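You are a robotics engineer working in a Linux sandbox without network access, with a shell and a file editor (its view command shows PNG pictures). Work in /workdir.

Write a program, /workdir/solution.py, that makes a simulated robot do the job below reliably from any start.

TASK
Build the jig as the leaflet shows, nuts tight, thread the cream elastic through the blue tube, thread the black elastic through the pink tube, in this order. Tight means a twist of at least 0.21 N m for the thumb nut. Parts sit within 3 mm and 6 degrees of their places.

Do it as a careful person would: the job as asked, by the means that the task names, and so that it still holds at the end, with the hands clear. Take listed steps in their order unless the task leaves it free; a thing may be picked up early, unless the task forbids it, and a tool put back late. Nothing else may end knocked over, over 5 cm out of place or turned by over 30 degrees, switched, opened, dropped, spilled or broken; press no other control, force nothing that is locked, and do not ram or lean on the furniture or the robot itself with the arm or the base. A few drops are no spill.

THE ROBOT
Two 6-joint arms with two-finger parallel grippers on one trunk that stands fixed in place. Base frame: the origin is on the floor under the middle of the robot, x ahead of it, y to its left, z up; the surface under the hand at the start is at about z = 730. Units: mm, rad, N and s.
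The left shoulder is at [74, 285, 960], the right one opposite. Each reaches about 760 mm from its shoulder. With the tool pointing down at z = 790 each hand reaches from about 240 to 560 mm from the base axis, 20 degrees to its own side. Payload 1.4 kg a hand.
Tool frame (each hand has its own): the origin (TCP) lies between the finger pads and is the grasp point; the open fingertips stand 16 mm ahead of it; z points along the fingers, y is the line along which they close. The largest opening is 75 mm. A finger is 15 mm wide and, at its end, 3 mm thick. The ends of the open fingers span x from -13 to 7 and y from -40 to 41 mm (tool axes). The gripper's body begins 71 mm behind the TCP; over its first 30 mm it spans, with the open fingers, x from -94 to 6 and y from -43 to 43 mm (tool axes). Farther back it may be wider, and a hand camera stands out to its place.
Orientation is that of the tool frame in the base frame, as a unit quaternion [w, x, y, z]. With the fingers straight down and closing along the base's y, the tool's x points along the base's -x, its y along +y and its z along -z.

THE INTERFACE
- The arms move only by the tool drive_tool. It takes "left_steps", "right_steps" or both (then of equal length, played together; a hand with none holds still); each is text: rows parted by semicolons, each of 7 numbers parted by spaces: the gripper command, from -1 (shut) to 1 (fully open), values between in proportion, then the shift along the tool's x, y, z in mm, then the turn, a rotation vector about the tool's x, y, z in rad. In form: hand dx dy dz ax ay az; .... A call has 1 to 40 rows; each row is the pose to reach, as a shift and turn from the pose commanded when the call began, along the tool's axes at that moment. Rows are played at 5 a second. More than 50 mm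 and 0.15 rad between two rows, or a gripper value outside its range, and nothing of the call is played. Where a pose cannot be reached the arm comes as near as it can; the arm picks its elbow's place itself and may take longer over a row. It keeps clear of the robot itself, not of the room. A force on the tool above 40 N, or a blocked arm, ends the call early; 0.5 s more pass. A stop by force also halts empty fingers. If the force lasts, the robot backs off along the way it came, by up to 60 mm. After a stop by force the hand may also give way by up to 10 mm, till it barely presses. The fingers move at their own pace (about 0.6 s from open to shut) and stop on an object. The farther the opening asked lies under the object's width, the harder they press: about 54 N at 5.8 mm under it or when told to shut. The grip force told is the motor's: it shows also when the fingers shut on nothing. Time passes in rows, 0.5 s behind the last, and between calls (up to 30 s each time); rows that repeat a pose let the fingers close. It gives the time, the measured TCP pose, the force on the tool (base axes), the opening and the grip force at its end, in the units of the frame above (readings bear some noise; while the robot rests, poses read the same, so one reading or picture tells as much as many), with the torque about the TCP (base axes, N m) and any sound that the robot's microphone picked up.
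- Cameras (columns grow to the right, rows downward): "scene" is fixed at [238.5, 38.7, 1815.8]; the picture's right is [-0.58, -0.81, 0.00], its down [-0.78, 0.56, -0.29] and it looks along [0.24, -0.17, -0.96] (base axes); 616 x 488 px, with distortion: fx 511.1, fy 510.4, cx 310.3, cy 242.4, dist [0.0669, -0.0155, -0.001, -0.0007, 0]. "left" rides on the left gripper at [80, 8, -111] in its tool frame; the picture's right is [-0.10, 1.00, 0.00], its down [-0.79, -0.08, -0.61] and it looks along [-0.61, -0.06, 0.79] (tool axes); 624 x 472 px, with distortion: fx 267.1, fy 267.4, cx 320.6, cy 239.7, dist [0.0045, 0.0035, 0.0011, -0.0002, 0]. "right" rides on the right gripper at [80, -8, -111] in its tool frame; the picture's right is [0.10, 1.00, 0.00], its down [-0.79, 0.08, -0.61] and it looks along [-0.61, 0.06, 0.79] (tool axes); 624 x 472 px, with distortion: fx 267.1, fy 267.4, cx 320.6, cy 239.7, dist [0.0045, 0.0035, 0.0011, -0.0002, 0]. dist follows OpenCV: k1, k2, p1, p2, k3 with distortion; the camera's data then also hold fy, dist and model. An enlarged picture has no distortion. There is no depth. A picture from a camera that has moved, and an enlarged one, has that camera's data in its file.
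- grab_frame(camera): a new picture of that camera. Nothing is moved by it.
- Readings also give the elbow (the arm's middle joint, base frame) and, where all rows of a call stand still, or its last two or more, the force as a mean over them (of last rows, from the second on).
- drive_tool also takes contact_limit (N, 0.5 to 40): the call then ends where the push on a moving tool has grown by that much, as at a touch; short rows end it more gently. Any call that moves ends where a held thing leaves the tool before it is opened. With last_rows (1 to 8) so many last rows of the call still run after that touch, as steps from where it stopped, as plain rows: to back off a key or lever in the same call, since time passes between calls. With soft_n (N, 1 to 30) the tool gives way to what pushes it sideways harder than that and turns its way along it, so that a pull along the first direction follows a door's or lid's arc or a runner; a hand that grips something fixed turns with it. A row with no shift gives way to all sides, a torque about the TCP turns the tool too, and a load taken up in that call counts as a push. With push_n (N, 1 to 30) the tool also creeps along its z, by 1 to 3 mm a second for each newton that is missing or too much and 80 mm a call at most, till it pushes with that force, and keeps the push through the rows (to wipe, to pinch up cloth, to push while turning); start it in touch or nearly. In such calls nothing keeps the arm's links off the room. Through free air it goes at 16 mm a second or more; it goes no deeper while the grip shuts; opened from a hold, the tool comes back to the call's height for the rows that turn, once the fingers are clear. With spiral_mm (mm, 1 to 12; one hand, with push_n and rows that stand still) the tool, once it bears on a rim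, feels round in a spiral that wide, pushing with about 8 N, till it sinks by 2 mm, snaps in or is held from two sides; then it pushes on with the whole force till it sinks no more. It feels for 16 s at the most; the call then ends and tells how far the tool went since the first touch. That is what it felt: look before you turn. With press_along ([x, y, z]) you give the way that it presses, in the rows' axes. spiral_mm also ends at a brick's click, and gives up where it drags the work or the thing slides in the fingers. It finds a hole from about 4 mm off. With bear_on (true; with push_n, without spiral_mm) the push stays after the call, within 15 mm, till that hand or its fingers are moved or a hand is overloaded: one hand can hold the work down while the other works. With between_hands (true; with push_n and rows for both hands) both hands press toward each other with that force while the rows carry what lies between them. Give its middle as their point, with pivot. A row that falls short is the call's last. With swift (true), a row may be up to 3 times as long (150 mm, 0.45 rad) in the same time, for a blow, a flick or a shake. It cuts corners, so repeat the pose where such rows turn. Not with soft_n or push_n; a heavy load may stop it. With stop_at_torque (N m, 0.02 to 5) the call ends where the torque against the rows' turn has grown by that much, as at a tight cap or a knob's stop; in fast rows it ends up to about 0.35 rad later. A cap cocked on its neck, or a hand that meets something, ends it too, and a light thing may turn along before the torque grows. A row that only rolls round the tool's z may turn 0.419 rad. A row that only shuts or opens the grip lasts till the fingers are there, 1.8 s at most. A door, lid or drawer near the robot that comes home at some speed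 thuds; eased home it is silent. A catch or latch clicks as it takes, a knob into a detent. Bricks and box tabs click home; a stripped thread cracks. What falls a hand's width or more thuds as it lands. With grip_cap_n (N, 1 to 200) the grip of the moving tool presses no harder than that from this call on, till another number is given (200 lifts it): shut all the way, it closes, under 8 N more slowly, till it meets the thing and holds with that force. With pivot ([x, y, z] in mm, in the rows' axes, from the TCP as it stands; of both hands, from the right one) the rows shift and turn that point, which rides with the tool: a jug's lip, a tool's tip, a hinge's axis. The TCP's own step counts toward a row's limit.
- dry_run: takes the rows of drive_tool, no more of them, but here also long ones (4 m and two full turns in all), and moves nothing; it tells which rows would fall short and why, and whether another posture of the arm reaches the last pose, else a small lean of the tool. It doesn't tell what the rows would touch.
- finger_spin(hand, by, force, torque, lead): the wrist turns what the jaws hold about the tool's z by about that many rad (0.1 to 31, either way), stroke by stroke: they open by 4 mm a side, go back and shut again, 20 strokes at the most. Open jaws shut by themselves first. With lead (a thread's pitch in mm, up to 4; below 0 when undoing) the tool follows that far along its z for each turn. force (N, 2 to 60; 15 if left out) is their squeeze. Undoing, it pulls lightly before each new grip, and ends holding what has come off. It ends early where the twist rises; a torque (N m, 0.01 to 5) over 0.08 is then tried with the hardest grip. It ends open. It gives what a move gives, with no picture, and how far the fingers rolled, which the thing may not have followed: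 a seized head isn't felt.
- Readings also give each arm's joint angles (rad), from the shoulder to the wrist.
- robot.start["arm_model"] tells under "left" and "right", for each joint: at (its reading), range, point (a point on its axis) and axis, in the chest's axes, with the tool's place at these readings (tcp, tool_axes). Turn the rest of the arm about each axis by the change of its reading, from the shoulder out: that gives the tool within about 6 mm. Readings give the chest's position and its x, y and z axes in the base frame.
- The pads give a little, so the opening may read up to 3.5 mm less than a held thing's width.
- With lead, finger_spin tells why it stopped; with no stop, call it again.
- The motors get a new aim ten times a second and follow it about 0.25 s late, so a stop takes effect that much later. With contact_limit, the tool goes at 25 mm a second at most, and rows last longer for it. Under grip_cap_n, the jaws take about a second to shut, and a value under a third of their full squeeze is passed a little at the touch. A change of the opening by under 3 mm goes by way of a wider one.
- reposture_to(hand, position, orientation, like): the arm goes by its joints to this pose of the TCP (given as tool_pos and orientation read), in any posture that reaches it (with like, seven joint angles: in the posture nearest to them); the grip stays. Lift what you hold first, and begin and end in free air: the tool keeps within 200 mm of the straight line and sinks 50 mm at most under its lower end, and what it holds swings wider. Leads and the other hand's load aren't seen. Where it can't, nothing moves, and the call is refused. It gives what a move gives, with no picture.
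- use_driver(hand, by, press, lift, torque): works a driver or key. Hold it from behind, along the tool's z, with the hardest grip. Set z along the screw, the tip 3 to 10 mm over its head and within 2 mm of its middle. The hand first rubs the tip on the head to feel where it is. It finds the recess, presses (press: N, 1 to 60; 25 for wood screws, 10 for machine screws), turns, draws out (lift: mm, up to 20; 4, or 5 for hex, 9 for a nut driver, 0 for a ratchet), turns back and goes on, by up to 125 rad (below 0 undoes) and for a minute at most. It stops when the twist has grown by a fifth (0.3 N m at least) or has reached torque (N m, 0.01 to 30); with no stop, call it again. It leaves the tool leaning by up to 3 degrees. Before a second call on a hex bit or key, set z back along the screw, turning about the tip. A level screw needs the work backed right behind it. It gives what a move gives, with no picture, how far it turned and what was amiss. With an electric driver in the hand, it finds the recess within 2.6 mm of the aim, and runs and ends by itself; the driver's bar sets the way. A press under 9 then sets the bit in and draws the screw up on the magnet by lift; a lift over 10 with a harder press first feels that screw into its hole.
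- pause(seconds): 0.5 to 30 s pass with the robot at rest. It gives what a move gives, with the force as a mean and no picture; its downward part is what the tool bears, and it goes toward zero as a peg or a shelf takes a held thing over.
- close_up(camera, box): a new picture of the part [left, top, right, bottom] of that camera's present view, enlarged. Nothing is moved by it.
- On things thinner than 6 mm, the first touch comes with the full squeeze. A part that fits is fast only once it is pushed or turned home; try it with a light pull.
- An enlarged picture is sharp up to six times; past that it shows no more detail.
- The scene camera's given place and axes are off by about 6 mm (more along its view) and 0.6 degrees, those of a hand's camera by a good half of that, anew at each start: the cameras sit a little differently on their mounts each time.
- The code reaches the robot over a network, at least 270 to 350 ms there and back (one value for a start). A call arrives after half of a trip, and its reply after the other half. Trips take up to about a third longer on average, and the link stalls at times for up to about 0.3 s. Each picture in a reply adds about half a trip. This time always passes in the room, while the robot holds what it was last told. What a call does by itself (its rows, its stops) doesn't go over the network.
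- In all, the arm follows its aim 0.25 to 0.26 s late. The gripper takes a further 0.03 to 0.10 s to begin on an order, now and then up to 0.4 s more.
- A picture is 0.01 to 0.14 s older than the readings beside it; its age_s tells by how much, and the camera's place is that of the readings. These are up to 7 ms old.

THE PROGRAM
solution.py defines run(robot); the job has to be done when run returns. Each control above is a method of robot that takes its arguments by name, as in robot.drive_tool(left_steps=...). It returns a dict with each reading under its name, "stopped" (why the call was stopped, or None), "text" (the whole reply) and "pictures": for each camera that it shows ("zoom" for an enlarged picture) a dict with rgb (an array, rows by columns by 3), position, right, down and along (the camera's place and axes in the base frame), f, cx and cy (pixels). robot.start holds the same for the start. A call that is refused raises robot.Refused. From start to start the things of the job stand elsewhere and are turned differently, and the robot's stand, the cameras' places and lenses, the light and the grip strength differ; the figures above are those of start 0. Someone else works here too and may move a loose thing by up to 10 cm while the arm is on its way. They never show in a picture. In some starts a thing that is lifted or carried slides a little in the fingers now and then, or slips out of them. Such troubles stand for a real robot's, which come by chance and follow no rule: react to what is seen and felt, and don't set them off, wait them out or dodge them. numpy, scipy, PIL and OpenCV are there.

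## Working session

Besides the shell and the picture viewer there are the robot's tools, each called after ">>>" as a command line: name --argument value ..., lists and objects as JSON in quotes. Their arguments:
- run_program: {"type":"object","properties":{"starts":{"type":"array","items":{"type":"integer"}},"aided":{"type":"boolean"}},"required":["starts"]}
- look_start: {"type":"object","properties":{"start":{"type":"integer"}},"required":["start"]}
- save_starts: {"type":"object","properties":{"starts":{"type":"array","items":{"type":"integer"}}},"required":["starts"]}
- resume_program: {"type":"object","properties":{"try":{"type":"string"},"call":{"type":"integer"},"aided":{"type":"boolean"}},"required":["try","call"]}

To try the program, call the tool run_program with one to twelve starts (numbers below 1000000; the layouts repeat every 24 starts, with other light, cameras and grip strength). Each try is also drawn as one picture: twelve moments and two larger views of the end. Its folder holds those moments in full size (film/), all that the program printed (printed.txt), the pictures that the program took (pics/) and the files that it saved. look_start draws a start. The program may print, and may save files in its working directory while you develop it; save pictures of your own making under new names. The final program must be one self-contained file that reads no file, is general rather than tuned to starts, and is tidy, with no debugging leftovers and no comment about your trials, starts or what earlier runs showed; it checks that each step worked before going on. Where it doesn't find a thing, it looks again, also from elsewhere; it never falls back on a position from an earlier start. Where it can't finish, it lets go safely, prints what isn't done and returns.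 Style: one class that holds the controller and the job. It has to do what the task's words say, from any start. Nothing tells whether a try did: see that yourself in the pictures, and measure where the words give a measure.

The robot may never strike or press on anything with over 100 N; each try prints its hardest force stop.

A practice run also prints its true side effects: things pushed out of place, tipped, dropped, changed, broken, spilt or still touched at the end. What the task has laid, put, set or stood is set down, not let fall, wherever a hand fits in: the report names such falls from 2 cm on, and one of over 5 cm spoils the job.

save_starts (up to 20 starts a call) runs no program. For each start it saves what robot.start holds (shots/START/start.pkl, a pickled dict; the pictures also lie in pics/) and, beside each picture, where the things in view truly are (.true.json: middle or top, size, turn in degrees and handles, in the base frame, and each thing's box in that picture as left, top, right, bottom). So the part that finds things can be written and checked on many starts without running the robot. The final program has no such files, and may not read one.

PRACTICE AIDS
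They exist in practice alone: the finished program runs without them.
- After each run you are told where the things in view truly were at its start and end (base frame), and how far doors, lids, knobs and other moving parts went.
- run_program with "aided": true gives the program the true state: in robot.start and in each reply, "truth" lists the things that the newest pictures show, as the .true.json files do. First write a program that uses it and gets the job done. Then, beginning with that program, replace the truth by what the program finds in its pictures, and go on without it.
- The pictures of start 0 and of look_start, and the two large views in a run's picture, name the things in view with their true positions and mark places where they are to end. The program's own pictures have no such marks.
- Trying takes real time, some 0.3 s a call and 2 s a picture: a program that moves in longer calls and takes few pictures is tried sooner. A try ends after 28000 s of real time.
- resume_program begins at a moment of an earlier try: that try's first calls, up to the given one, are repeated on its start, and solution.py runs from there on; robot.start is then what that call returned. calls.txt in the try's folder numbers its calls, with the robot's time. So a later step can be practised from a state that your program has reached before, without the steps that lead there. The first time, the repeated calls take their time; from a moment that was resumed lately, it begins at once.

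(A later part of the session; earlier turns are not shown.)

View /workdir/runs/033_start32/film.png

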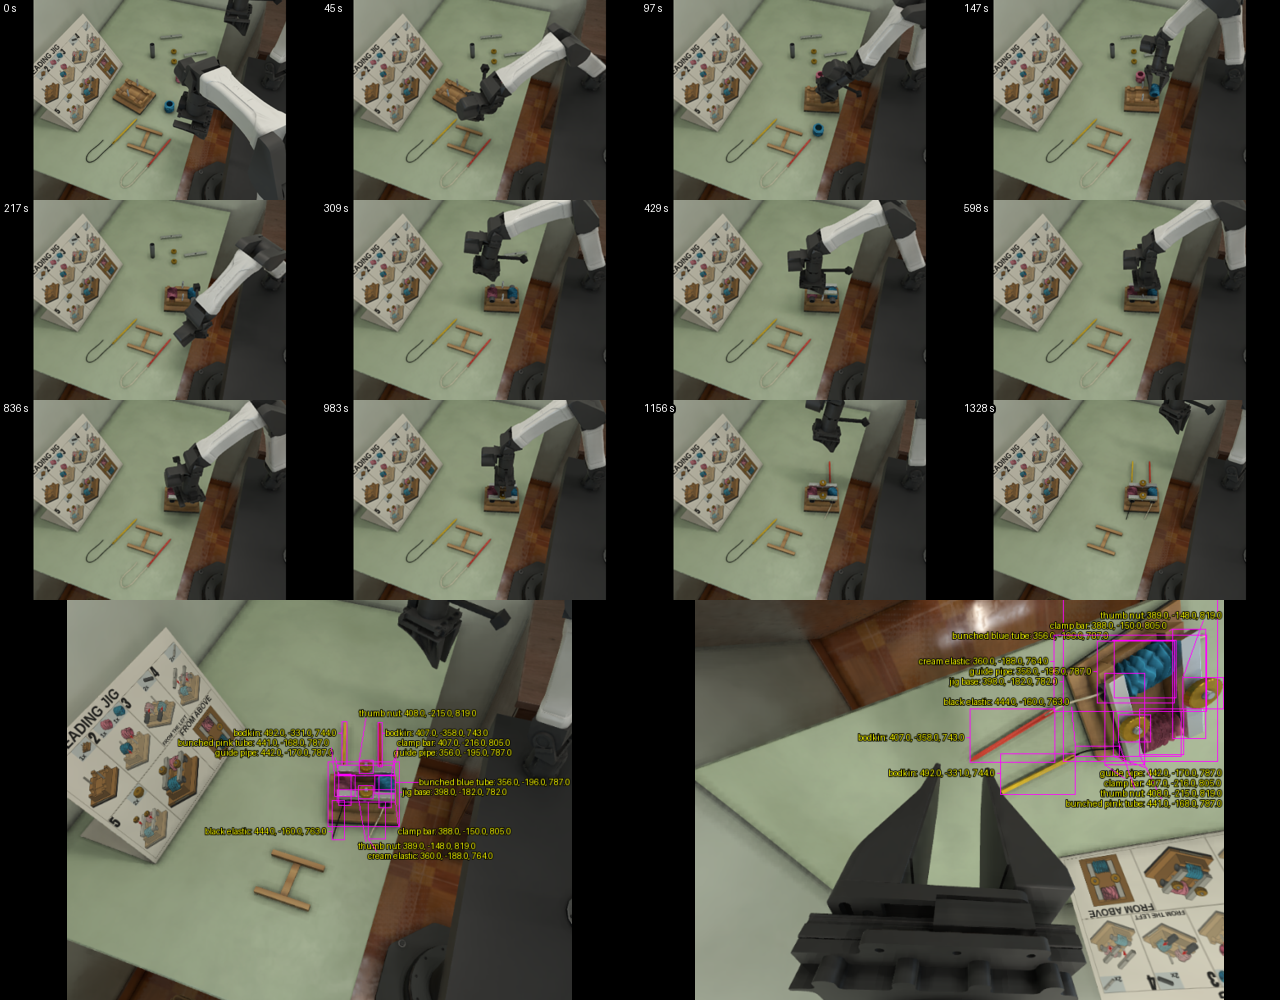

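```bash
cd /workdir/dev; cat kin.py shapes.py consts.py
```

```text
import copy

import numpy as np
import cv2
from scipy.optimize import least_squares
from scipy.spatial import cKDTree
from scipy.spatial.transform import Rotation

TABLE = 730.0
UP = np.array([0.0, 0.0, 1.0])
SIDE = {"right": 1.0, "left": -1.0}
JOINT_LO = np.array([-2.583, -1.535, 0.035, -1.535, 0.035, -2.059])
JOINT_HI = np.array([3.019, 2.059, 3.054, 1.535, 3.106, 2.059])
TOOL_AT_ZERO = np.array([[0.0, 0.0, 1.0], [0.0, 1.0, 0.0], [-1.0, 0.0, 0.0]])
UPPER, FORE, FORE_BEND = 264.0, np.hypot(245.0, 60.0), np.arctan2(60.0, 245.0)
WRIST_TO_TCP = np.array([44.0, 0.0, 166.3])


def unit(v):
    v = np.asarray(v, float)
    return v / np.linalg.norm(v)


def rot(v):
    return cv2.Rodrigues(np.asarray(v, float))[0]


def rotvec(R):
    return Rotation.from_matrix(R).as_rotvec()


def rx(a):
    c, s = np.cos(a), np.sin(a)
    return np.array([[1, 0, 0], [0, c, -s], [0, s, c]])


def ry(a):
    c, s = np.cos(a), np.sin(a)
    return np.array([[c, 0, s], [0, 1, 0], [-s, 0, c]])


def rz(a):
    c, s = np.cos(a), np.sin(a)
    return np.array([[c, -s, 0], [s, c, 0], [0, 0, 1]])


def pose(R=None, p=(0, 0, 0)):
    T = np.eye(4)
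    if R is not None:
        T[:3, :3] = R
    T[:3, 3] = p
    return T


def moved(T, shift):
    return pose(T[:3, :3], T[:3, 3] + shift)


def inv(T):
    return pose(T[:3, :3].T, -T[:3, :3].T @ T[:3, 3])


def apply(T, pts):
    return np.asarray(pts, float) @ T[:3, :3].T + T[:3, 3]


def wrap(a, period=2 * np.pi):
    return (a + period / 2) % period - period / 2


def azimuth(v):
    return np.arctan2(v[1], v[0])


def heading(a):
    return np.array([np.cos(a), np.sin(a), 0.0])


def hand_frame(camera_side, tilt=0.0):
    """Fingers down, the camera toward the azimuth camera_side; tilt swings the tips that way."""
    return rz(camera_side) @ ry(-tilt) @ np.diag([1.0, -1.0, -1.0])


def shoulder(hand):
    return np.array([60.0, -300.0 * SIDE[hand], 960.0])


def forward(hand, q):
    s = SIDE[hand]
    fore, pitch = q[1] + q[2] - np.pi / 2 - FORE_BEND, q[1] + q[2] + q[3] - np.pi / 2
    out = 20 + UPPER * np.sin(q[1]) + FORE * np.cos(fore) + 74 * np.cos(pitch)
    high = UPPER * np.cos(q[1]) - FORE * np.sin(fore) - 74 * np.sin(pitch)
    yaw = rz(s * q[0])
    R = yaw @ ry(pitch) @ rz(-s * (q[4] - np.pi / 2)) @ rx(s * q[5]) @ TOOL_AT_ZERO
    return pose(R, shoulder(hand) + yaw @ [out, 0, high] + R @ WRIST_TO_TCP)


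def inverse(hand, T):
    """Joint angles with the elbow up, or None beyond the arm's length; ranges aren't checked."""
    s = SIDE[hand]
    w = T[:3, 3] - T[:3, :3] @ WRIST_TO_TCP - shoulder(hand)
    yaw = np.arctan2(w[1], w[0])
    M = rz(-yaw) @ T[:3, :3] @ TOOL_AT_ZERO.T
    pitch, swing = np.arctan2(-M[2, 0], M[0, 0]), np.arcsin(np.clip(M[1, 0], -1, 1))
    roll = np.arctan2(-M[1, 2], M[1, 1])
    out, high = np.hypot(w[0], w[1]) - 20 - 74 * np.cos(pitch), w[2] + 74 * np.sin(pitch)
    d = np.hypot(out, high)
    if not 60 < d < UPPER + FORE:
        return None
    q2 = np.arctan2(out, high) - np.arccos((UPPER ** 2 + d * d - FORE ** 2) / (2 * UPPER * d))
    q3 = np.arccos((d * d - UPPER ** 2 - FORE ** 2) / (2 * UPPER * FORE)) + FORE_BEND
    return np.array([s * yaw, q2, q3, pitch + np.pi / 2 - q2 - q3, np.pi / 2 - s * swing, s * roll])


def slack(hand, T):
    """How far (rad) the nearest joint stays from its end; below zero the pose is out of reach."""
    q = inverse(hand, T)
    if q is None:
        return -1.0
    return min((q - JOINT_LO).min(), (JOINT_HI - q).min(), q[2] - FORE_BEND - 0.2)


def body_distance(hand, T, points):
    """How far the hand at T, given by its outer points, stays from the arms' platform, its shoulder and upper arm."""
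    q, S = inverse(hand, T), shoulder(hand)
    if q is None:
        return np.inf
    x, y, z = points.T
    platform = np.max([x - 174, np.abs(y) - 435, z - 856, 790 - z], 0)
    column = np.maximum(np.hypot(x - S[0], y - S[1]) - 55, z - 980)
    local, upper = (points - S) @ rz(SIDE[hand] * q[0]) - [20, 0, 0], np.array([np.sin(q[1]), 0, np.cos(q[1])])
    arm = np.linalg.norm(local - np.clip(local @ upper, 0, UPPER)[:, None] * upper, axis=1) - 42
    return min(platform.min(), column.min(), arm.min(), np.linalg.norm(apply(T, -WRIST_TO_TCP) - S) - 138)


# ---------------------------------------------------------------- the parts' shapes

def segment(a, b, n):
    """n samples along an edge, as rows of point and direction."""
    a, b = np.array(a, float), np.array(b, float)
    t = (np.arange(n) + 0.5) / n * 0.9 + 0.05
    return np.hstack([a + t[:, None] * (b - a), np.tile(unit(b - a), (n, 1))])


def circle(r, z, n, x=0.0):
    a = np.arange(n) * 2 * np.pi / n
    c, s, o = np.cos(a), np.sin(a), np.zeros(n)
    return np.stack([x + r * c, r * s, o + z, -s, c, o], 1)


def drum(r, z0, z1, x=0.0):
    return np.vstack([circle(r, z, 32, x)[:, :3] for z in (z0, z1)])


def box(a, b):
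    return False, np.minimum(a, b).astype(float), np.maximum(a, b).astype(float)


def rod(r, z0, z1, x=0.0):
    return True, np.array([x - r, -r, z0], float), np.array([x + r, r, z1], float)


def surface(is_round, lo, hi, gap=4.0):
    """Points all over a solid."""
    steps = [np.linspace(a, b, int((b - a) / gap) + 2) for a, b in zip(lo, hi)]
    if is_round:
        r, x = (hi[0] - lo[0]) / 2, (hi[0] + lo[0]) / 2
        rings = [(r, z) for z in steps[2]] + [(k, z) for z in (lo[2], hi[2]) for k in np.arange(1, r, gap)]
        return np.vstack([circle(k, z, int(1.6 * k) + 4, x)[:, :3] for k, z in rings])
    grid = np.stack(np.meshgrid(*steps), -1).reshape(-1, 3)
    return grid[((grid == lo) | (grid == hi)).any(1)]


class Shape:
    """solids give occlusion and clearance; lines (creases, rims) and convex hulls give edges."""

    def __init__(self, solids, lines=(), hulls=(), colour=None, spacing=3.0):
        self.solids, self.hulls, self.colour, self.spacing = solids, hulls, colour, spacing
        self.riders, self.bare = [], self
        self.lines = np.vstack(lines) if len(lines) else np.zeros((0, 6))
        self.corners = np.vstack([self.lines[:, :3], *hulls])
        self.radius = max(np.linalg.norm(np.maximum(-lo, hi)) for _, lo, hi in solids)
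        self.cloud = np.vstack([surface(*solid) for solid in solids])
        self.cloud = self.cloud[self.distance(self.cloud) > -0.1]
        self.cloud = self.cloud[np.unique(np.rint(self.cloud / 3), axis=0, return_index=True)[1]]

    def carrying(self, riders):
        """This shape with others, given as shape and pose, fixed to it. The bars lend it their edges;
        in bare they only hide its own."""
        whole = copy.copy(self)
        whole.riders = [(shape, inv(T)) for shape, T in riders]
        whole.bare = copy.copy(whole)
        whole.lines = np.vstack([self.lines] + [
            np.hstack([apply(T, shape.lines[:, :3]), shape.lines[:, 3:] @ T[:3, :3].T])[np.abs(shape.lines[:, 0]) > 6]
            for shape, T in riders if shape is SHAPES["bar"]])
        return whole

    def outline(self, eye):
        """Samples of the hulls' silhouettes as seen from eye, running clockwise in a picture."""
        found = [np.zeros((0, 6))]
        for points in self.hulls:
            ahead = unit(points.mean(0) - eye)
            right = unit(np.cross(np.eye(3)[np.argmin(np.abs(ahead))], ahead))
            d = (points - eye) @ np.array([right, np.cross(ahead, right), ahead]).T
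            flat = (1000 * d[:, :2] / np.maximum(d[:, 2:], 1.0)).astype(np.float32)
            ring = points[cv2.convexHull(flat, returnPoints=False)[:, 0]]
            step = np.roll(ring, -1, 0) - ring
            size = np.linalg.norm(step, axis=1)
            ends = np.cumsum(size)
            s = np.arange(self.spacing / 2, ends[-1], self.spacing)
            i = np.searchsorted(ends, s)
            along = step[i] / size[i, None]
            found.append(np.hstack([ring[i] + along * (s - ends[i] + size[i])[:, None], along]))
        return np.vstack(found)

    def hides(self, points, eye, shrink):
        """Which points lie behind the solids, seen from eye."""
        ray = eye - points
        ray = np.where(np.abs(ray) < 1e-6, 1e-6, ray)
        hidden = np.zeros(len(points), bool)
        for is_round, lo, hi in self.solids:
            a, b = (lo + shrink - points) / ray, (hi - shrink - points) / ray
            enter, leave = np.minimum(a, b).max(1), np.maximum(a, b).min(1)
            if is_round:
                o, d = points[:, :2] - (lo + hi)[:2] / 2, ray[:, :2]
                dd, od = (d * d).sum(1), (o * d).sum(1)
                root = od * od - dd * ((o * o).sum(1) - ((hi[0] - lo[0]) / 2 - shrink) ** 2)
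                half = np.sqrt(np.maximum(root, 0))
                enter, leave = np.maximum(enter, (-od - half) / dd), np.minimum(leave, (-od + half) / dd)
            hidden |= (enter < leave) & (leave > 0) & (enter < 1)
        for shape, back in self.riders:
            hidden |= shape.hides(apply(back, points), apply(back, eye), -1.0 if shape.colour else shrink)
        return hidden

    def distance(self, points):
        """Signed distance of the points from the solids."""
        best = np.full(len(points), np.inf)
        for is_round, lo, hi in self.solids:
            off = np.abs(points - (lo + hi) / 2)
            if is_round:
                d = np.stack([np.hypot(off[:, 0], off[:, 1]) - (hi[0] - lo[0]) / 2,
                              off[:, 2] - (hi[2] - lo[2]) / 2], 1)
            else:
                d = off - (hi - lo) / 2
            best = np.minimum(best, np.linalg.norm(np.maximum(d, 0), axis=1) + np.minimum(d.max(1), 0))
        return best


AXIS_Z, LANE_Y, STUD_X, STUD_TOP = 58.0, 45.0, 34.5, 104.0
RAIL_IN, RAIL_OUT = 26.0, 43.0


def base_shape():
    """The jig base: origin under its middle, x along the pipes, the FRONT label toward -y."""
    solids = [box((-65, -80, 0), (65, 80, 20)), box((-43, -70, 0), (43, 70, 35.5)),
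              box((-43, -27.3, 0), (43, 27.3, 44))]
    lines, hulls = [], []
    arc = np.linspace(-1.35, 1.35, 8)
    for s in (-1, 1):
        solids += [box((-43, s * 62.8, 0), (43, s * 70, 44)), box((s * 26, -70, 0), (s * 43, 70, 45.3)),
                   box((s * 26, -32.4, 0), (s * 43, 32.4, 58)), rod(4, 0, STUD_TOP, s * STUD_X)]
        hulls.append(np.vstack([drum(3.9, 60, STUD_TOP - 0.8, s * STUD_X), drum(3.2, 61, STUD_TOP, s * STUD_X)]))
        for z in (0.3, 10, 19.8):
            lines += [segment((s * 65, -80, z), (s * 65, 80, z), 20), segment((-65, s * 80, z), (65, s * 80, z), 16)]
        lines += [segment((s * 43, -70, 20), (s * 43, 70, 20), 10), segment((-43, s * 70, 20), (43, s * 70, 20), 6)]
        lines += [segment((-26, s * y, 44), (26, s * y, 44), 8) for y in (27.3, 62.9, 70)]
        lines += [segment((s * x, -32.4, 58), (s * x, 32.4, 58), 16) for x in (26.1, 42.9)]
        for t in (-1, 1):
            solids.append(box((s * 26, t * 57.8, 0), (s * 43, t * 70, 58)))
            lines.append(segment((s * 65, t * 80, 0), (s * 65, t * 80, 20), 4))
            lines += [segment((s * 26, t * y, 58), (s * 43, t * y, 58), 4) for y in (32.4, 57.8, 70)]
            for x in (26.1, 42.9):
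                lines += [segment((s * x, t * 70, 20), (s * x, t * 70, 58), 6),
                          segment((s * x, t * 57.8, 58), (s * x, t * 70, 58), 3),
                          np.stack([0 * arc + s * x, t * LANE_Y + 12.7 * np.sin(arc), 58 - 12.7 * np.cos(arc),
                                    0 * arc, np.cos(arc), np.sin(arc)], 1)]
    return Shape(solids, lines, hulls)


def bar_shape():
    lines = []
    for s in (-1, 1):
        lines.append(circle(4.6, s * 6, 32))
        for t in (-1, 1):
            lines += [segment((-62.5, s * 7.8, t * 5.8), (62.5, s * 7.8, t * 5.8), 28),
                      segment((s * 62.3, -8, t * 5.8), (s * 62.3, 8, t * 5.8), 6)]
    signs = np.array([(x, y, z) for x in (-1, 1) for y in (-1, 1) for z in (-1, 1)])
    hull = np.vstack([signs * ([62.1, 7.6, 5.6] + 0.4 * e) for e in np.eye(3)])
    return Shape([box((-62.5, -8, -6), (62.5, 8, 6))], lines, [hull])


def tube_shape(colour):
    return Shape([rod(22, -24, 24)], [circle(14, z, 36) for z in (-24, 24)],
                 [np.vstack([drum(21.5, -21, 21), drum(18, -24, 24)])], colour)


def bodkin_shape(colour):
    """The point is toward +x."""
    sections = [(-75, 3, 1.5), (-73, 4, 2.5), (62, 4, 2.5), (75, 1.0, 1.0)]
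    hull = [(x, s * w * a, t * h * b) for x, w, h in sections for s in (-1, 1) for t in (-1, 1)
            for a, b in ((1, 0.55), (0.72, 1))]
    return Shape([box((-75, -4, -2.5), (75, 4, 2.5))], hulls=[np.array(hull)], colour=colour, spacing=2.0)


SHAPES = {
    "base": base_shape(),
    "blue": tube_shape("blue"),
    "pink": tube_shape("pink"),
    "pipe": Shape([rod(12.5, -44, 44)], [circle(10.6, z, 24) for z in (-44, 44)], [drum(12.45, -44, 44)]),
    "bar": bar_shape(),
    "nut": Shape([rod(15, -2, 8), rod(8.5, -8, 0)],
                 [circle(r, z, 24) for r, z in ((4.15, 8), (4.15, -8), (8.3, -7.9), (8.5, -2.1))],
                 [np.vstack([drum(14.75, -1.3, 7.2), drum(14, -2, 8)])], "yellow", spacing=2.0),
    "red": bodkin_shape("red"),
    "yellow": bodkin_shape("yellow"),
}

# A finger in slices along the tool's z: z, its back edge's x, its thickness.
FINGER = np.array([(16, -6, 3), (0, -20, 7.5), (-22, -42, 15), (-36, -60, 23), (-48, -94, 27), (-65, -94, 27)], float)


HAND = Shape([box((-94, -45, -92), (7, 45, -60)), rod(31, -140, -88, -44), rod(45, -205, -135, -44),
              box((-20, -15, -130), (80, 15, -118)), box((73, -20, -135), (101, 20, -107))])


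def hand_distance(points, opening):
    """Signed distance from the gripper and its camera, for points in the tool's frame."""
    x, y, z = points.T
    back, thick = (np.interp(-z, -FINGER[:, 0], FINGER[:, i]) for i in (1, 2))
    out = np.abs(y) - opening / 2
    d = np.stack([np.maximum(x - 7, 0.7 * (back - x)), np.maximum(-out, 0.93 * (out - thick)),
                  np.maximum(z - 16, -65 - z)], 1)
    return np.minimum(np.linalg.norm(np.maximum(d, 0), axis=1) + np.minimum(d.max(1), 0), HAND.distance(points))


def hand_corners(opening):
    """The gripper's outermost points."""
    fingers = [(x, s * (opening / 2 + y), z) for z, back, thick in FINGER
               for x in (back, 7) for y in (0, thick) for s in (-1, 1)]
    body = [(x, y, z) for x in (-94, 7) for y in (-45, 45) for z in (-60, -92)]
    wrist = [(x, y, z) for x in (-80, -8) for y in (-36, 36) for z in (-135, -205)]
    camera = [(87 + x, y, z - 121) for x, z in ((15, 2), (-2, 15), (2, -15), (-15, -2)) for y in (-20, 20)]
    return np.array(fingers + body + wrist + camera)


def gripper_hulls(opening):
    """Convex pieces of the gripper that its own camera sees."""
    pieces = [[(x, y, z) for x in (-94, 8) for y in (-45, 45) for z in (-62, -92)],
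              [(x, y, z) for x in (-74, -10) for y in (-32, 32) for z in (-85, -135)]]
    for s in (-1, 1):
        for pair in zip(FINGER, FINGER[1:]):
            pieces.append([(x, s * (opening / 2 + y), z) for z, back, thick in pair
                           for x in (back, 7) for y in (0, thick)])
    return [np.array(p, float) for p in pieces]


KIT = {"blue": 1, "pink": 1, "pipe": 2, "bar": 2, "nut": 2}
NAMES = {"blue": "blue tube", "pink": "pink tube", "pipe": "guide pipe", "bar": "clamp bar", "nut": "thumb nut",
         "red": "cream elastic's bodkin", "yellow": "black elastic's bodkin"}
BODKINS = ("red", "yellow")
GRIPPED = {"blue": 44, "pink": 44, "pipe": 25, "bar": 12, "nut": 16, "red": 4.5, "yellow": 4.5}
SCAN = {"right": [(0.45, 270, 990, 0.03), (0.45, 400, 1000, -0.3), (-0.2, 400, 1000, -0.3), (-0.45, 280, 990, 0.03)],
        "left": [(0.0, 280, 990, 0.0), (-0.3, 400, 990, -0.35), (-0.65, 300, 990, 0.0)]}
SCAN_SHIFTS = ((0, 0), (-0.13, 0), (0.13, 25), (-0.13, -25), (0.13, -25), (-0.13, 25))
CALIBRATION = {"right": [(180, -45, 0, 320), (100, -10, -0.45, 300), (100, 25, -0.35, 300), (180, -22, 0, 300),
                         (260, -10, 0.45, 300), (260, 25, 0.35, 300)],
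               "left": [(140, -22, -0.35, 300), (100, -35, -0.35, 300), (240, -10, 0.7, 300), (200, -58, 0.35, 310),
                        (240, -58, 0.1, 320), (120, -20, -0.7, 460), (240, -50, 0.7, 520), (235, -58, 0.7, 440)]}
LEEWAYS = sorted(np.mgrid[-20:21:20, -30:21:10, -0.4:0.41:0.2, -40:121:40].reshape(4, -1).T,
                 key=lambda v: np.linalg.norm(v / [25, 12, 0.4, 50]))
BAR_TURNS = (-0.12, 0.12, -0.25, 0.25, -0.4, 0.4)
TUBE_LEAN = 0.22
TIGHT = 0.33  # N m as read, which holds up to 0.1 N m of the wrist's own friction
SEAT_SEARCH = {"blue": ([1.5, 1.5, 2, 0.03, 0.03, 1e-3], (0,)), "pink": ([1.5, 1.5, 2, 0.03, 0.03, 1e-3], (0,)),
               "pipe": ([0.8, 0.8, 2, 0.01, 0.01, 1e-3], (0, 3, -3, -6, -9, -12, -15)),
               "bar": ([0.8, 0.8, 1.5, 0.02, 0.02, 0.1], (0, -3, -7, -12, -18)),
               "nut": ([0.3, 0.3, 1.2, 0.005, 0.005, 1e-3], (0, 2.5, 5, 7.5))}
```

```bash
cd /workdir/dev; cat vision.py detect.py
```

```text
# ---------------------------------------------------------------- pictures and model fitting

def ramp(x, lo, hi):
    return np.clip((x - lo) / (hi - lo), 0, 1)


def twist(d):
    return pose(rot(d[3:]), d[:3])


def untwist(T):
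    return np.r_[T[:3, 3], rotvec(T[:3, :3])]


def camera_pose(picture):
    u, _, vt = np.linalg.svd(np.array([picture["right"], picture["down"], picture["along"]]).T)
    return pose(u @ vt, picture["position"])


class View:
    """One undistorted picture of a hand camera. cam is the camera's pose in the base frame."""

    def __init__(self, picture, hand, joints, opening, mount, cam, table=None):
        self.rgb, self.f = picture["rgb"], picture["f"]
        self.centre = np.array([picture["cx"], picture["cy"]])
        self.size = np.array(self.rgb.shape[1::-1])
        self.hand, self.joints, self.cam, self.mount = hand, joints, cam, mount
        self.soft = float(np.clip(self.f / 900, 0.6, 1.3))
        self.log = np.log(cv2.GaussianBlur(self.rgb.astype(np.float32), (0, 0), self.soft) + 10)
        self.own = np.zeros(self.rgb.shape[:2], np.uint8)
        for hull in gripper_hulls(opening):
            uv = np.clip(self.pixels(apply(inv(mount), hull)), -2e4, 2e4)
            cv2.fillConvexPoly(self.own, cv2.convexHull(uv.astype(np.int32)), 1)
        self.own = cv2.dilate(self.own, np.ones((2 * int(self.f / 150) + 3,) * 2, np.uint8))
        self.table = self.table_tint() if table is None else table
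        self.maps = {}

    @property
    def tool(self):
        return self.cam @ inv(self.mount)

    def pixels(self, in_camera):
        return self.centre + self.f * in_camera[..., :2] / np.maximum(in_camera[..., 2:], 1.0)

    def project(self, points):
        return self.pixels(apply(inv(self.cam), points))

    def rays(self, uv):
        d = (np.asarray(uv, float) - self.centre) / self.f
        return np.concatenate([d, np.ones_like(d[..., :1])], -1) @ self.cam[:3, :3].T

    def on_level(self, uv, z):
        d = self.rays(uv)
        return self.cam[:3, 3] + d * ((z - self.cam[2, 3]) / np.minimum(d[..., 2:], -1e-3))

    def open_at(self, uv, border=3):
        inside = ((uv >= border) & (uv < self.size - 1 - border)).all(-1)
        return inside & (self.at(self.own, uv) == 0)

    def at(self, image, uv):
        ij = np.clip(np.rint(uv), 0, self.size - 1).astype(int)
        return image[ij[..., 1], ij[..., 0]]

    def table_tint(self):
        """The table top's colour, as log ratios of red and blue to green."""
        uv = np.argwhere(self.own == 0)[::17, ::-1]
        spot = self.on_level(uv, TABLE)
        middle = (np.abs(spot[:, :2] - [460, -200]) < [190, 420]).all(1)
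        tint = self.at(self.log[..., [0, 2]] - self.log[..., 1:2], uv[middle] if middle.sum() > 200 else uv)
        usual = np.median(tint, 0)
        for width in (0.15, 0.06):
            usual = np.median(tint[np.abs(tint - usual).max(1) < width], 0)
        return usual

    def contrast(self):
        """Each pixel's red and blue tint and its darkness, as log ratios to the bare table around it."""
        if "contrast" not in self.maps:
            green = self.log[..., 1]
            raw = np.dstack([self.log[..., 0] - green, self.log[..., 2] - green, -green])
            small = raw[2::4, 2::4]
            bare = (self.own[2::4, 2::4] == 0) & (np.linalg.norm(small[..., :2] - self.table, axis=2) < 0.09)
            usual = np.r_[self.table, np.percentile(small[bare, 2] if bare.sum() > 30 else small[..., 2], 40)]
            depth = np.clip(self.cam[2, 3] - TABLE, 150, 400)
            weight = bare & (small[..., 2] < usual[2] + 0.45)
            for _ in range(2):
                sums = cv2.GaussianBlur(np.dstack([small * weight[..., None], weight]).astype(np.float32), (0, 0),
                                        min(7 * self.f / depth, 25))
                ground = ((sums[..., :3] + 0.03 * usual) / (sums[..., 3:] + 0.03)).astype(np.float32)
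                weight = bare & (np.abs(small - ground) < [0.04, 0.04, 0.2]).all(2)
            self.maps["contrast"] = (raw - cv2.resize(ground, tuple(self.size))).transpose(2, 0, 1)
        return self.maps["contrast"]

    def colour(self, name):
        """How much (0 to 1) each pixel looks like that colour or thing."""
        if name not in self.maps:
            a, b, dark = self.contrast()
            self.maps[name] = {
                "table": lambda: ramp(np.hypot(a, b), 0.11, 0.05) * ramp(dark, 0.8, 0.55),
                "blue": lambda: ramp(b - a, 0.3, 0.75) * ramp(-a, 0.05, 0.25),
                "pink": lambda: ramp(a, 0.2, 0.5) * ramp(b, 0.1, 0.3),
                "red": lambda: ramp(a, 0.45, 0.9) * ramp(a - b, 0.4, 0.7) * ramp(b + 0.28 * a, -0.06, 0.06),
                "yellow": lambda: ramp(-b, 0.25, 0.65) * ramp(-b - a, -0.12, 0.12),
                "wood": lambda: ramp(a, 0.18, 0.3) * ramp(-b, -0.05, 0.05) * ramp(a + b, -0.12, 0.05),
                "bar": lambda: ramp(b, 0.02, 0.07) * ramp(np.abs(a - 0.05), 0.18, 0.12) * ramp(dark, 0.8, 0.6),
                "pipe": lambda: ramp(dark + b, 0.35, 0.7) * ramp(np.hypot(a - 0.05, b - 0.12), 0.33, 0.25),
            }[name]().astype(np.float32)
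        return self.maps[name]

    def silhouette(self, shape, T, grow=0.0):
        """Mask of the shape's convex outline, widened by grow (mm)."""
        corners = apply(inv(self.cam) @ T, shape.corners)
        mask = np.zeros_like(self.own)
        if corners[:, 2].min() > 10:
            ring = cv2.convexHull(np.clip(self.pixels(corners) * 8, -1e5, 1e5).astype(np.int32))
            cv2.fillConvexPoly(mask, ring, 1, shift=3)
            width = int(round(2 * abs(grow) * self.f / corners[:, 2].mean()))
            if width:
                cv2.polylines(mask, [ring], True, int(grow > 0), min(width, 250), shift=3)
        return mask > 0

    def field(self):
        """Edge directions as a complex field at twice their angle, of length 1 on clear edges."""
        if "field" not in self.maps:
            gx, gy = (cv2.Sobel(self.log, cv2.CV_32F, i, 1 - i) / 8 for i in (1, 0))
            total = (gx * gx + gy * gy).sum(2) + (0.025 / self.soft) ** 2
            pair = np.dstack([(gx * gx - gy * gy).sum(2) / total, 2 * (gx * gy).sum(2) / total])
            pair[self.own > 0] = 0
            self.maps["field"] = cv2.GaussianBlur(pair, (0, 0), 1.2 * self.soft).view(np.complex64)[..., 0]
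        return self.maps["field"]

    def edges_near(self, image, uv, normal, reach, least):
        """Offset along each normal of the likeliest edge within reach, and whether there is one."""
        gap = max(0.5, reach / 16)
        s = np.arange(-int(reach / gap) - 3, int(reach / gap) + 4) * gap
        side = normal[:, ::-1] * [-1, 1]
        profile = 0
        for k in (-1.5, 0, 1.5):
            grid = (uv[:, None] + s[:, None] * normal[:, None] + k * self.soft * side[:, None]).astype(np.float32)
            profile = profile + cv2.remap(image, grid[..., 0], grid[..., 1], cv2.INTER_LINEAR,
                                          borderMode=cv2.BORDER_REPLICATE) / 3
        drop = (profile[:, :-2] - profile[:, 2:]) * self.soft / min(2 * gap, 2.5 * self.soft)
        g, s = (np.linalg.norm(drop, axis=2) if drop.ndim == 3 else drop), s[1:-1]
        peak = (g[:, 1:-1] >= g[:, 2:]) & (g[:, 1:-1] > g[:, :-2]) & (g[:, 1:-1] > least)
        merit = peak * np.minimum(g[:, 1:-1], 6 * least) * np.exp(-(s[1:-1] / reach) ** 2)
        row, i = np.arange(len(uv)), merit.argmax(1) + 1
        before, top, after = g[row, i - 1], g[row, i], g[row, i + 1]
        fine = np.clip(0.5 * (before - after) / np.minimum(before - 2 * top + after, -1e-9), -0.5, 0.5)
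        return s[i] + gap * fine, merit.max(1) > 0


class Fit:
    """A shape's pose from its edges. score: share of the visible edge samples that were matched."""

    def __init__(self, T, score=0.0, count=0, cover=0.0, information=None):
        self.T, self.score, self.count, self.cover, self.information = T, score, count, cover, information


def visible_edges(view, shape, T, others=()):
    """Edge samples (shape's frame), their pixels and outward normals, which are outline, share seen."""
    local = inv(view.cam) @ T
    eye = inv(local)[:3, 3]
    lines = shape.lines[~shape.hides(shape.lines[:, :3], eye, 0.3)]
    outline = shape.outline(eye)
    if len(shape.hulls) > 1:
        outline = outline[(np.abs(outline[:, 5]) > 0.5) | (outline[:, 2] > STUD_TOP - 2)]
        outline = outline[~shape.hides(outline[:, :3], eye, 0.5)]
    edges = np.vstack([lines, outline])
    near = apply(local, edges[:, :3])
    uv = view.pixels(near)
    along = view.pixels(apply(local, edges[:, :3] + edges[:, 3:] * 0.1)) - uv
    length = np.linalg.norm(along, axis=1)
    normal = along[:, ::-1] * [1, -1] / np.maximum(length, 1e-9)[:, None]
    is_outline = np.arange(len(edges)) >= len(lines)
    usable = length * near[:, 2] > 0.02 * view.f
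    if len(shape.hulls) == 1 and len(lines):
        inside = (uv[is_outline] * normal[is_outline]).sum(1) - uv[~is_outline] @ normal[is_outline].T
        usable[~is_outline] &= inside.min(1) * near[~is_outline, 2] > 0.6 * view.f
    seen = usable & view.open_at(uv) & (near[:, 2] > 20)
    for other, place in others:
        back = inv(place)
        seen &= ~other.hides(apply(back @ T, edges[:, :3]), apply(back, view.cam[:3, 3]), -0.7)
    return edges[seen, :3], uv[seen], normal[seen], is_outline[seen], seen.sum() / max(usable.sum(), 1)


def refine(views, shape, T, sigma, reach, others=()):
    """Fit the pose, within sigma (mm and rad, the shape's axes) of T; reach (mm) bounds the edge search."""
    start, prior, swell = T, 1 / np.square([*sigma, 0.3]), 0.0
    fit = Fit(T)
    for stage in range(7):
        span = reach * 0.62 ** stage
        matched, count, cover = [], 0, 0.0
        for view in views:
            P, uv, normal, is_outline, seen = visible_edges(view, shape, T, others)
            if len(P) < 6:
                continue
            scale = view.f / np.median(apply(inv(view.cam) @ T, P)[:, 2])
            loose = np.where(is_outline & (shape.colour in ("blue", "pink")), max(1.2 * scale, 1.0), 0.0)
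            pixels = max(span * scale, 2.5 * view.soft)
            offset, found = view.edges_near(view.log, uv, normal, pixels, 0.016)
            if shape.colour and is_outline.any():
                offset[is_outline], found[is_outline] = view.edges_near(
                    view.colour(shape.colour), uv[is_outline], normal[is_outline], pixels + 2 * loose.max(), 0.05)
            noise = np.maximum(max(0.7 * view.soft, 0.2 * scale), loose)
            matched.append((view, P[found], (uv + offset[:, None] * normal)[found], normal[found], noise[found],
                            np.maximum(noise[found], pixels / 4), scale * is_outline[found]))
            count, cover = count + len(P), max(cover, seen)
        if not matched:
            return Fit(T)
        for _ in range(3):
            H, g, hits = np.diag(prior), prior * [*untwist(inv(start) @ T), swell], 0
            for view, P, target, normal, noise, width, outward in matched:
                local = inv(view.cam) @ T
                X = apply(local, P)
                r = ((view.pixels(X) - target) * normal).sum(1) + swell * outward
                pull = np.column_stack([normal, -(normal * X[:, :2]).sum(1) / X[:, 2]]) * view.f / X[:, 2:]
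                pull = pull @ local[:3, :3]
                J = np.column_stack([pull, np.cross(P, pull), outward])
                w = 1 / (1 + (r / width) ** 2) ** 2 / (4 * noise ** 2)
                H, g, hits = H + (J.T * w) @ J, g + J.T @ (w * r), hits + (np.abs(r) < 1.5 * noise).sum()
            step = -np.linalg.solve(H, g)
            T, swell = T @ twist(step[:6]), swell + step[6]
        fit = Fit(T, hits / count, count, cover, (H - np.diag(prior) - np.outer(H[6], H[6]) / H[6, 6])[:6, :6])
    return fit


def best_shift(view, shape, T, reach, others=(), level=False):
    """Slide the shape over the picture by up to reach (mm) to where edges agree best: merit, pose."""
    P, uv, normal, _, _ = visible_edges(view, shape, T, others)
    if len(P) < 6:
        return 0.0, T
    middle = apply(T, P.mean(0))
    depth = apply(inv(view.cam), middle)[2]
    n = int(min(reach * view.f / depth, 120)) + 1
    field = np.pad(view.field(), n)
    total = np.zeros((2 * n + 1,) * 2, np.complex64)
    weights = ((normal[:, 0] - 1j * normal[:, 1]) ** 2).astype(np.complex64)
    for (u, v), w in zip(np.rint(uv).astype(int), weights):
        total += w * field[v:v + 2 * n + 1, u:u + 2 * n + 1]
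    v, u = np.unravel_index(total.real.argmax(), total.shape)
    goal = view.project(middle) + [u - n, v - n]
    moved = view.on_level(goal, middle[2]) if level else view.cam[:3, 3] + depth * view.rays(goal)
    return total.real.max() / len(P), pose(T[:3, :3], T[:3, 3] + moved - middle)


def find_base(view, shape, guess, doubt, others=(), calibrated=False):
    """The pose of the base, with what it carries, in this view; doubt (0 to 3) tells how rough the guess is.

    A calibrated camera knows the table's height and tilt, so then only the place on it is sought.
    The bars' edges help in the search, but a bar may be turned on its stud, so the base's own count first.
    """
    loose = [10, 10, 2, 0.008, 0.008, 0.06] if calibrated else [15] * 3 + [0.06] * 3

    def by_own_edges(T, reach):
        riders = [(rider, T @ inv(back)) for rider, back in shape.riders]
        fit = refine([view], SHAPES["base"], T, [3, 3, 3] + [0.008] * 3, reach, [*others, *riders])
        return fit if fit.count > 28 else Fit(T)

    def close_in(model, T):
        for reach in (8, 4, 2):
            fit = refine([view], model, moved(T, (TABLE - T[2, 3]) * UP) if calibrated and reach > 4 else T,
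                         loose, reach, others)
            T = fit.T
        if shape.riders and fit.score > 0.3:
            own = by_own_edges(T, 2.5)
            if own.score > fit.score:
                return own
        return fit if fit.count >= 40 else Fit(guess)

    if doubt < 0.1:
        fit = by_own_edges(guess, 4)
        if fit.score > 0.7:
            return fit
    best = close_in(shape, guess) if calibrated else Fit(guess)
    toward, n = guess[:3, 3] - view.cam[:3, 3], int(doubt ** 2 + 0.7)
    for model in [shape, shape.bare][:1 + (len(shape.lines) > len(shape.bare.lines))]:
        if best.score < 0.68:
            tries = [best_shift(view, model, pose(guess[:3, :3] @ rz(turn), guess[:3, 3] + far * toward),
                                12 + 35 * doubt, others, calibrated)
                     for turn in 0.06 * np.arange(-n, n + 1)
                     for far in ((0,) if calibrated else (0, -0.04, 0.04, -0.08, 0.08) if n else (0, -0.03, 0.03))]
            for _, T in sorted(tries, key=lambda t: -t[0])[:5]:
                best = max(best, close_in(model, T), key=lambda f: f.score - 0.05 * calibrated * (f is not best))
                if best.score > 0.7:
                    break
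    return best


# ---------------------------------------------------------------- finding things

TIP = np.array([6.8, 1.5, 13.5])


def find_fingertips(view, opening):
    """The point midway between the open fingertips in the camera's frame, or None."""
    light = view.log.mean(2)
    to_camera = inv(view.mount)
    rays = []
    for s in (-1, 1):
        tip = TIP * [1, s, 1] + [0, s * opening / 2, 0]
        at, beside = view.pixels(apply(to_camera, [tip, tip + [0, 1, 0]]))
        scale = np.linalg.norm(beside - at)
        across = (beside - at) / scale
        v, u = np.mgrid[:view.size[1], :view.size[0]]
        x, y = ((u - at[0]) * d[0] / scale + (v - at[1]) * d[1] / scale for d in (across, across[::-1] * [1, -1]))
        near = (np.abs(x) < 16) & (np.abs(y) < 14)
        low, high = np.percentile(light[near], [5, 75])
        dark = near & (light < np.log(0.5 * np.exp(low) + 0.5 * np.exp(high)))
        count, label = cv2.connectedComponents(dark.astype(np.uint8))
        root = label[dark & (y < -12)]
        if high - low < 0.5 or not len(root):
            return None
        finger = label == np.bincount(root).argmax()
        top = np.sort(y[finger])[-3:].mean()
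        cap, neck = finger & (y > top - 1.2), finger & (np.abs(y - top + 4) < 0.5)
        if not neck.any() or not 4 < np.ptp(x[neck]) < 9 or np.ptp(x[cap]) > 5.5:
            return None
        uv = at + scale * (x[cap].mean() * across + top * across[::-1] * [1, -1])
        rays.append(np.r_[(uv - view.centre) / view.f, 1.0])
    gap = to_camera[:3, 1] * (opening + 2 * TIP[1])
    depth = np.linalg.lstsq(np.column_stack([-rays[0], rays[1]]), gap, rcond=None)[0]
    return (depth[0] * rays[0] + depth[1] * rays[1]) / 2


LYING = ry(np.pi / 2)
LOOKS = {"blue": "blue", "pink": "pink", "nut": "yellow", "pipe": "pipe", "bar": "bar", "red": "red",
         "yellow": "yellow"}
REST = {"blue": [(np.eye(3), 24), (LYING, 22)], "pink": [(np.eye(3), 24), (LYING, 22)],
        "pipe": [(np.eye(3), 44), (LYING, 12.5)], "nut": [(np.eye(3), 8), (rx(np.pi), 8)],
        "bar": [(np.eye(3), 6), (rx(np.pi / 2), 8)]}
ON_TABLE = [8, 8, 0.7, 0.01, 0.01, 0.01]


def blobs(view, colour, least):
    """Masks of the patches of a colour that cover at least so many square mm."""
    mask = ((view.colour(colour) > 0.5) & (view.own == 0)).astype(np.uint8)
    mask = cv2.morphologyEx(mask, cv2.MORPH_CLOSE, np.ones((3, 3), np.uint8))
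    count, label, stats, middle = cv2.connectedComponentsWithStats(mask)
    for i in range(1, count):
        spot = view.on_level(middle[i], TABLE + 10)
        depth = apply(inv(view.cam), spot)[2]
        if 120 < spot[0] < 830 and abs(spot[1]) < 850 and stats[i, 4] * (depth / view.f) ** 2 > least:
            yield label == i, middle[i]


def long_axis(points):
    """Azimuth along which the points spread most."""
    v = np.linalg.eigh(np.cov(points[:, :2].T))[1][:, 1]
    return np.arctan2(v[1], v[0])


def colour_match(view, kind, T, others=()):
    """How much more of the part's colour lies inside its outline than around it; the table's share there."""
    shape, free = SHAPES[kind], view.own == 0
    behind = np.zeros_like(free)
    for other, place in others:
        if other is SHAPES["base"]:
            behind |= view.silhouette(other, place, 2)
        elif np.linalg.norm(place[:3, 3] - T[:3, 3]) < 150:
            free = free & ~view.silhouette(other, place, 2)
    core = free & view.silhouette(shape, T, -1)
    rim = free & view.silhouette(shape, T, 9) & ~view.silhouette(shape, T, 4)
    if core.sum() < 10 or rim.sum() < 10:
        return np.nan, 0.0
    colour = view.colour(LOOKS[kind])
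    return colour[core].mean() - colour[rim].mean(), np.maximum(view.colour("table"), behind)[rim].mean()


def spread_for(kind, T, place=8.0, height=0.7, turn=0.15, tilt=0.01):
    """Prior spread, in the part's own axes, of a part that rests on something level."""
    upright = np.abs(T[2, :3]) > 0.7
    spin = np.where(upright, turn, tilt)
    if kind not in ("bar", "red", "yellow"):
        spin[2] = 1e-3
    return np.r_[np.where(upright, height, place), spin]


def find_loose(view, kind, others=()):
    """Fits, best first, of what may be a part of this kind resting on the table."""
    shape, found = SHAPES[kind], []
    for mask, middle in blobs(view, LOOKS[kind], 150):
        axis = long_axis(view.on_level(np.argwhere(mask)[:, ::-1], TABLE + 10))
        tries = []
        for R, height in REST[kind]:
            turns = (0, 0.8, 1.6, 2.4) if R is LYING and kind != "pipe" else (0,)
            for turn in turns:
                T = pose(rz(axis + turn) @ R, view.on_level(middle, TABLE + height))
                drawn = view.silhouette(shape, T) & (view.own == 0)
                if (drawn & mask).sum() > 0.3 * (drawn | mask).sum():
                    tries.append((best_shift(view, shape, T, 14, others, level=True)[1], R[2, 2] > 0.9))
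        for T, usual in tries:
            fit = refine([view], shape, T, spread_for(kind, T), 4, others)
            colour, ground = colour_match(view, kind, fit.T, others)
            if fit.score > 0.35 and colour > 0.25 and ground > 0.6 and fit.cover > 0.45:
                fit.score = (fit.score + colour) / 2 - 0.1 * (not usual)
                found.append(fit)
    return sorted(found, key=lambda f: -f.score)


def spot_base(view, shape, yaw, calibrated):
    """Fit of the base, turned by a quarter turn at most from yaw, with no guess of its place; or None."""
    tries, tubes = [], [(rider.colour, inv(back)[:3, 3]) for rider, back in shape.riders if rider.colour in ("blue", "pink")]
    for colour, anchor in tubes or [("wood", 30 * UP)]:
        for mask, middle in blobs(view, colour, 800 if tubes else 3000):
            for turn in yaw + np.arange(-9, 9) * np.pi / 18:
                T = pose(rz(turn), view.on_level(middle, TABLE + anchor[2]) - rz(turn) @ anchor)
                drawn = view.silhouette(shape, T) & (view.own == 0)
                if (drawn & (view.colour("table") > 0.5)).sum() < 0.25 * drawn.sum() if tubes else (
                        (drawn & mask).sum() > 0.3 * (drawn | mask).sum()):
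                    tries.append(best_shift(view, shape.bare, T, 20 if tubes else 35, (), calibrated))
    best = Fit(None)
    for _, T in sorted(tries, key=lambda t: -t[0])[:4]:
        best = max(best, find_base(view, shape, T, 1.0, (), calibrated), key=lambda f: f.score)
        if best.score > 0.7:
            break
    return best if best.score > 0.55 and best.cover > (0.2 if tubes else 0.6) else None


def front_evidence(view, T, others=(), squarely=0.3):
    """Up to 1 where the white FRONT label is on the -y side of the base posed so, down to -1 where on +y.
    A face counts where it is seen that squarely."""
    for s in (-1, 1):
        face = np.array([(x, s * 80.2, z) for x in np.linspace(-58, 58, 59) for z in (13, 15, 17)])
        points, eye = apply(T, face), view.cam[:3, 3]
        uv = view.project(points)
        seen = view.open_at(uv)
        for other, place in others:
            seen &= ~other.hides(apply(inv(place), points), apply(inv(place), eye), -2)
        middle, ends = seen & (np.abs(face[:, 0]) < 29), [seen & (side * face[:, 0] > 38) for side in (-1, 1)]
        ends = [end for end in ends if end.sum() > 15]
        if s * unit(eye - points.mean(0)) @ T[:3, 1] > squarely and middle.sum() > 40 and ends:
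            warmth = view.at(view.log[..., 0] - view.log[..., 2], uv)
            paler = min(np.median(warmth[end]) for end in ends) - np.median(warmth[middle])
            return -s * np.clip((paler - 0.2) / 0.12, -1, 1)
    return 0.0


def find_streak(view, kind, region, depths):
    """The longest narrow patch of a bodkin's colour in the region: its ends' pixels, the slimmer end first,
    and how much slimmer (mm) that is. None where there is none."""
    scale = view.f / np.mean(depths)
    mask = ((view.colour(kind) > 0.5) & (view.own == 0)).astype(np.uint8)
    mask = cv2.morphologyEx(mask, cv2.MORPH_CLOSE, np.ones((3, 3), np.uint8))
    disc = cv2.getStructuringElement(cv2.MORPH_ELLIPSE, (int(17 * view.f / np.min(depths)) | 1,) * 2)
    mask &= region & ~cv2.dilate(cv2.morphologyEx(mask, cv2.MORPH_OPEN, disc), np.ones((5, 5), np.uint8)).astype(bool)
    count, label, stats, _ = cv2.connectedComponentsWithStats(mask)
    patches = [np.argwhere(label == i)[:, ::-1] / scale for i in range(1, count) if stats[i, 4] > 6 * scale ** 2 + 3]
    narrow = [p for p in patches if len(p) > 50 * scale ** 2 and 0.6 < np.sqrt(np.linalg.eigvalsh(np.cov(p.T))[0]) < 4.5]
    if not narrow:
        return None
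    points = max(narrow, key=len)
    for _ in range(2):
        middle, axes = points.mean(0), np.linalg.eigh(np.cov(points.T))[1]
        span = np.ptp((points - middle) @ axes[:, 1]) / 2
        points = np.vstack([p for p in patches if np.abs((p - middle) @ axes[:, 0]).mean() < 4.5
                            and np.abs((p - middle) @ axes[:, 1]).min() < span + 20])
    across, along = ((points - middle) @ axes).T
    ends = np.array([along.min(), along.max()])
    widths = [np.ptp(across[np.abs(along - end) < 5]) for end in ends]
    pixels = scale * (middle + ends[:, None] * axes[:, 1])
    return pixels[np.argsort(widths)], abs(widths[0] - widths[1])


def fit_bodkin(sightings, guess, spread, pivot=0.0, others=(), doubt=0.3, ends=2):
    """The bodkin's pose from its streaks, given as view and end pixels, and its misfit (mm).

    spread bounds the shift (mm) and the pitch and yaw (rad) about the point pivot on its length,
    doubt the error of each camera's place. Of the tip and the rear, only the first ends count as
    free to be seen; an end that runs out of sight tells only the streak's line.
    """
    tips = np.array([[74.0, 0, 0], [-75.0, 0, 0]])
    spread = np.r_[spread, [doubt] * 3 * len(sightings)]

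    def placed(d):
        return guess @ pose(rz(d[4]) @ ry(d[3]), d[:3] + [pivot, 0, 0]) @ pose(None, [-pivot, 0, 0])

    rules = []
    for i, (view, pixels) in enumerate(sightings):
        drawn = view.project(apply(guess, tips))
        pixels = pixels if (pixels[0] - pixels[1]) @ (drawn[0] - drawn[1]) > 0 else pixels[::-1]
        eye, rays = view.cam[:3, 3], [unit(r) for r in view.rays(pixels)]
        normal = unit(np.cross(*rays))
        for k, (tip, ray, end) in enumerate(zip(tips, rays, pixels)):
            spot = np.linalg.lstsq(np.column_stack([guess[:3, 0], -ray]), eye - guess[:3, 3], rcond=None)[0][0]
            rules.append(([np.clip(spot, -75, 75), 0, 0], i, normal / 0.6))
            beyond = apply(guess, [[spot + np.sign(tip[0]) * 5, 0, 0]])
            hidden = any(s.hides(apply(inv(T), beyond), apply(inv(T), eye), -3)[0] for s, T in others)
            if k < ends and view.open_at(end + 6 * unit(end - pixels[1 - k])) and not hidden:
                rules.append((tip, i, np.cross(normal, ray)))

    def misfit(d):
        T, eyes = placed(d), [view.cam[:3, 3] for view, _ in sightings] + d[5:].reshape(-1, 3)
        return np.r_[[(apply(T, point) - eyes[i]) @ weight for point, i, weight in rules], d / spread]

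    found = least_squares(misfit, np.zeros(len(spread)), loss="soft_l1", f_scale=2.0, x_scale=spread)
    return placed(found.x), 0.6 * np.abs(found.fun[:len(rules)]).max()


def strand_across(view, lines):
    """How clearly a thin strand crosses these lines of points, which lie half a mm apart."""
    clear = []
    for points in lines:
        uv = view.project(points)
        profile, seen = view.at(view.log, uv), view.open_at(uv)
        ridge = ((profile[7:-7] - profile[:-14]) * (profile[7:-7] - profile[14:])).sum(1)
        clear.append(np.sqrt(np.max(ridge * seen[:-14] * seen[14:], initial=0)))
    return np.median(clear)


def strand_at(view, x):
    """How clearly the elastic crosses x, just outside a pipe's mouth; the view is posed in the pipe's axes."""
    return strand_across(view, [[(x + np.sign(x) * out, y, -12 - out) for y in np.arange(-30, 30, 0.5)] for out in (0, 4, 8)])


def tip_ahead(view, T, streak):
    """Evidence that the bodkin's tip is at T's +x end: the tip is slimmer, and the elastic leaves the other end."""
    pixels, slimmer = streak
    signs = (1, -1) if (pixels[0] - pixels[1]) @ np.subtract(*view.project(apply(T, [[75, 0, 0], [-75, 0, 0]]))) > 0 else (-1, 1)
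    evidence, shown = 0.0, 0
    for pixel, sign in zip(pixels, signs):
        end = pose(T[:3, :3] @ rz(np.pi * (sign < 0)), view.on_level(pixel, apply(T, [75 * sign, 0, 0])[2]))
        if view.open_at(view.project(apply(end, [[0, 0, 0], [8, 0, 0]]))).all():
            arcs = [apply(end, [r * heading(a) for a in np.arange(-1.5, 1.5, 0.5 / r)]) for r in (8, 11, 14)]
            evidence += sign * (2 - 4 * ramp(strand_across(view, arcs), 0.1, 0.6))
            shown += 1
    return evidence + (shown == 2) * signs[0] * min(slimmer, 4) * unit(view.cam[:3, 3] - T[:3, 3])[2]
```

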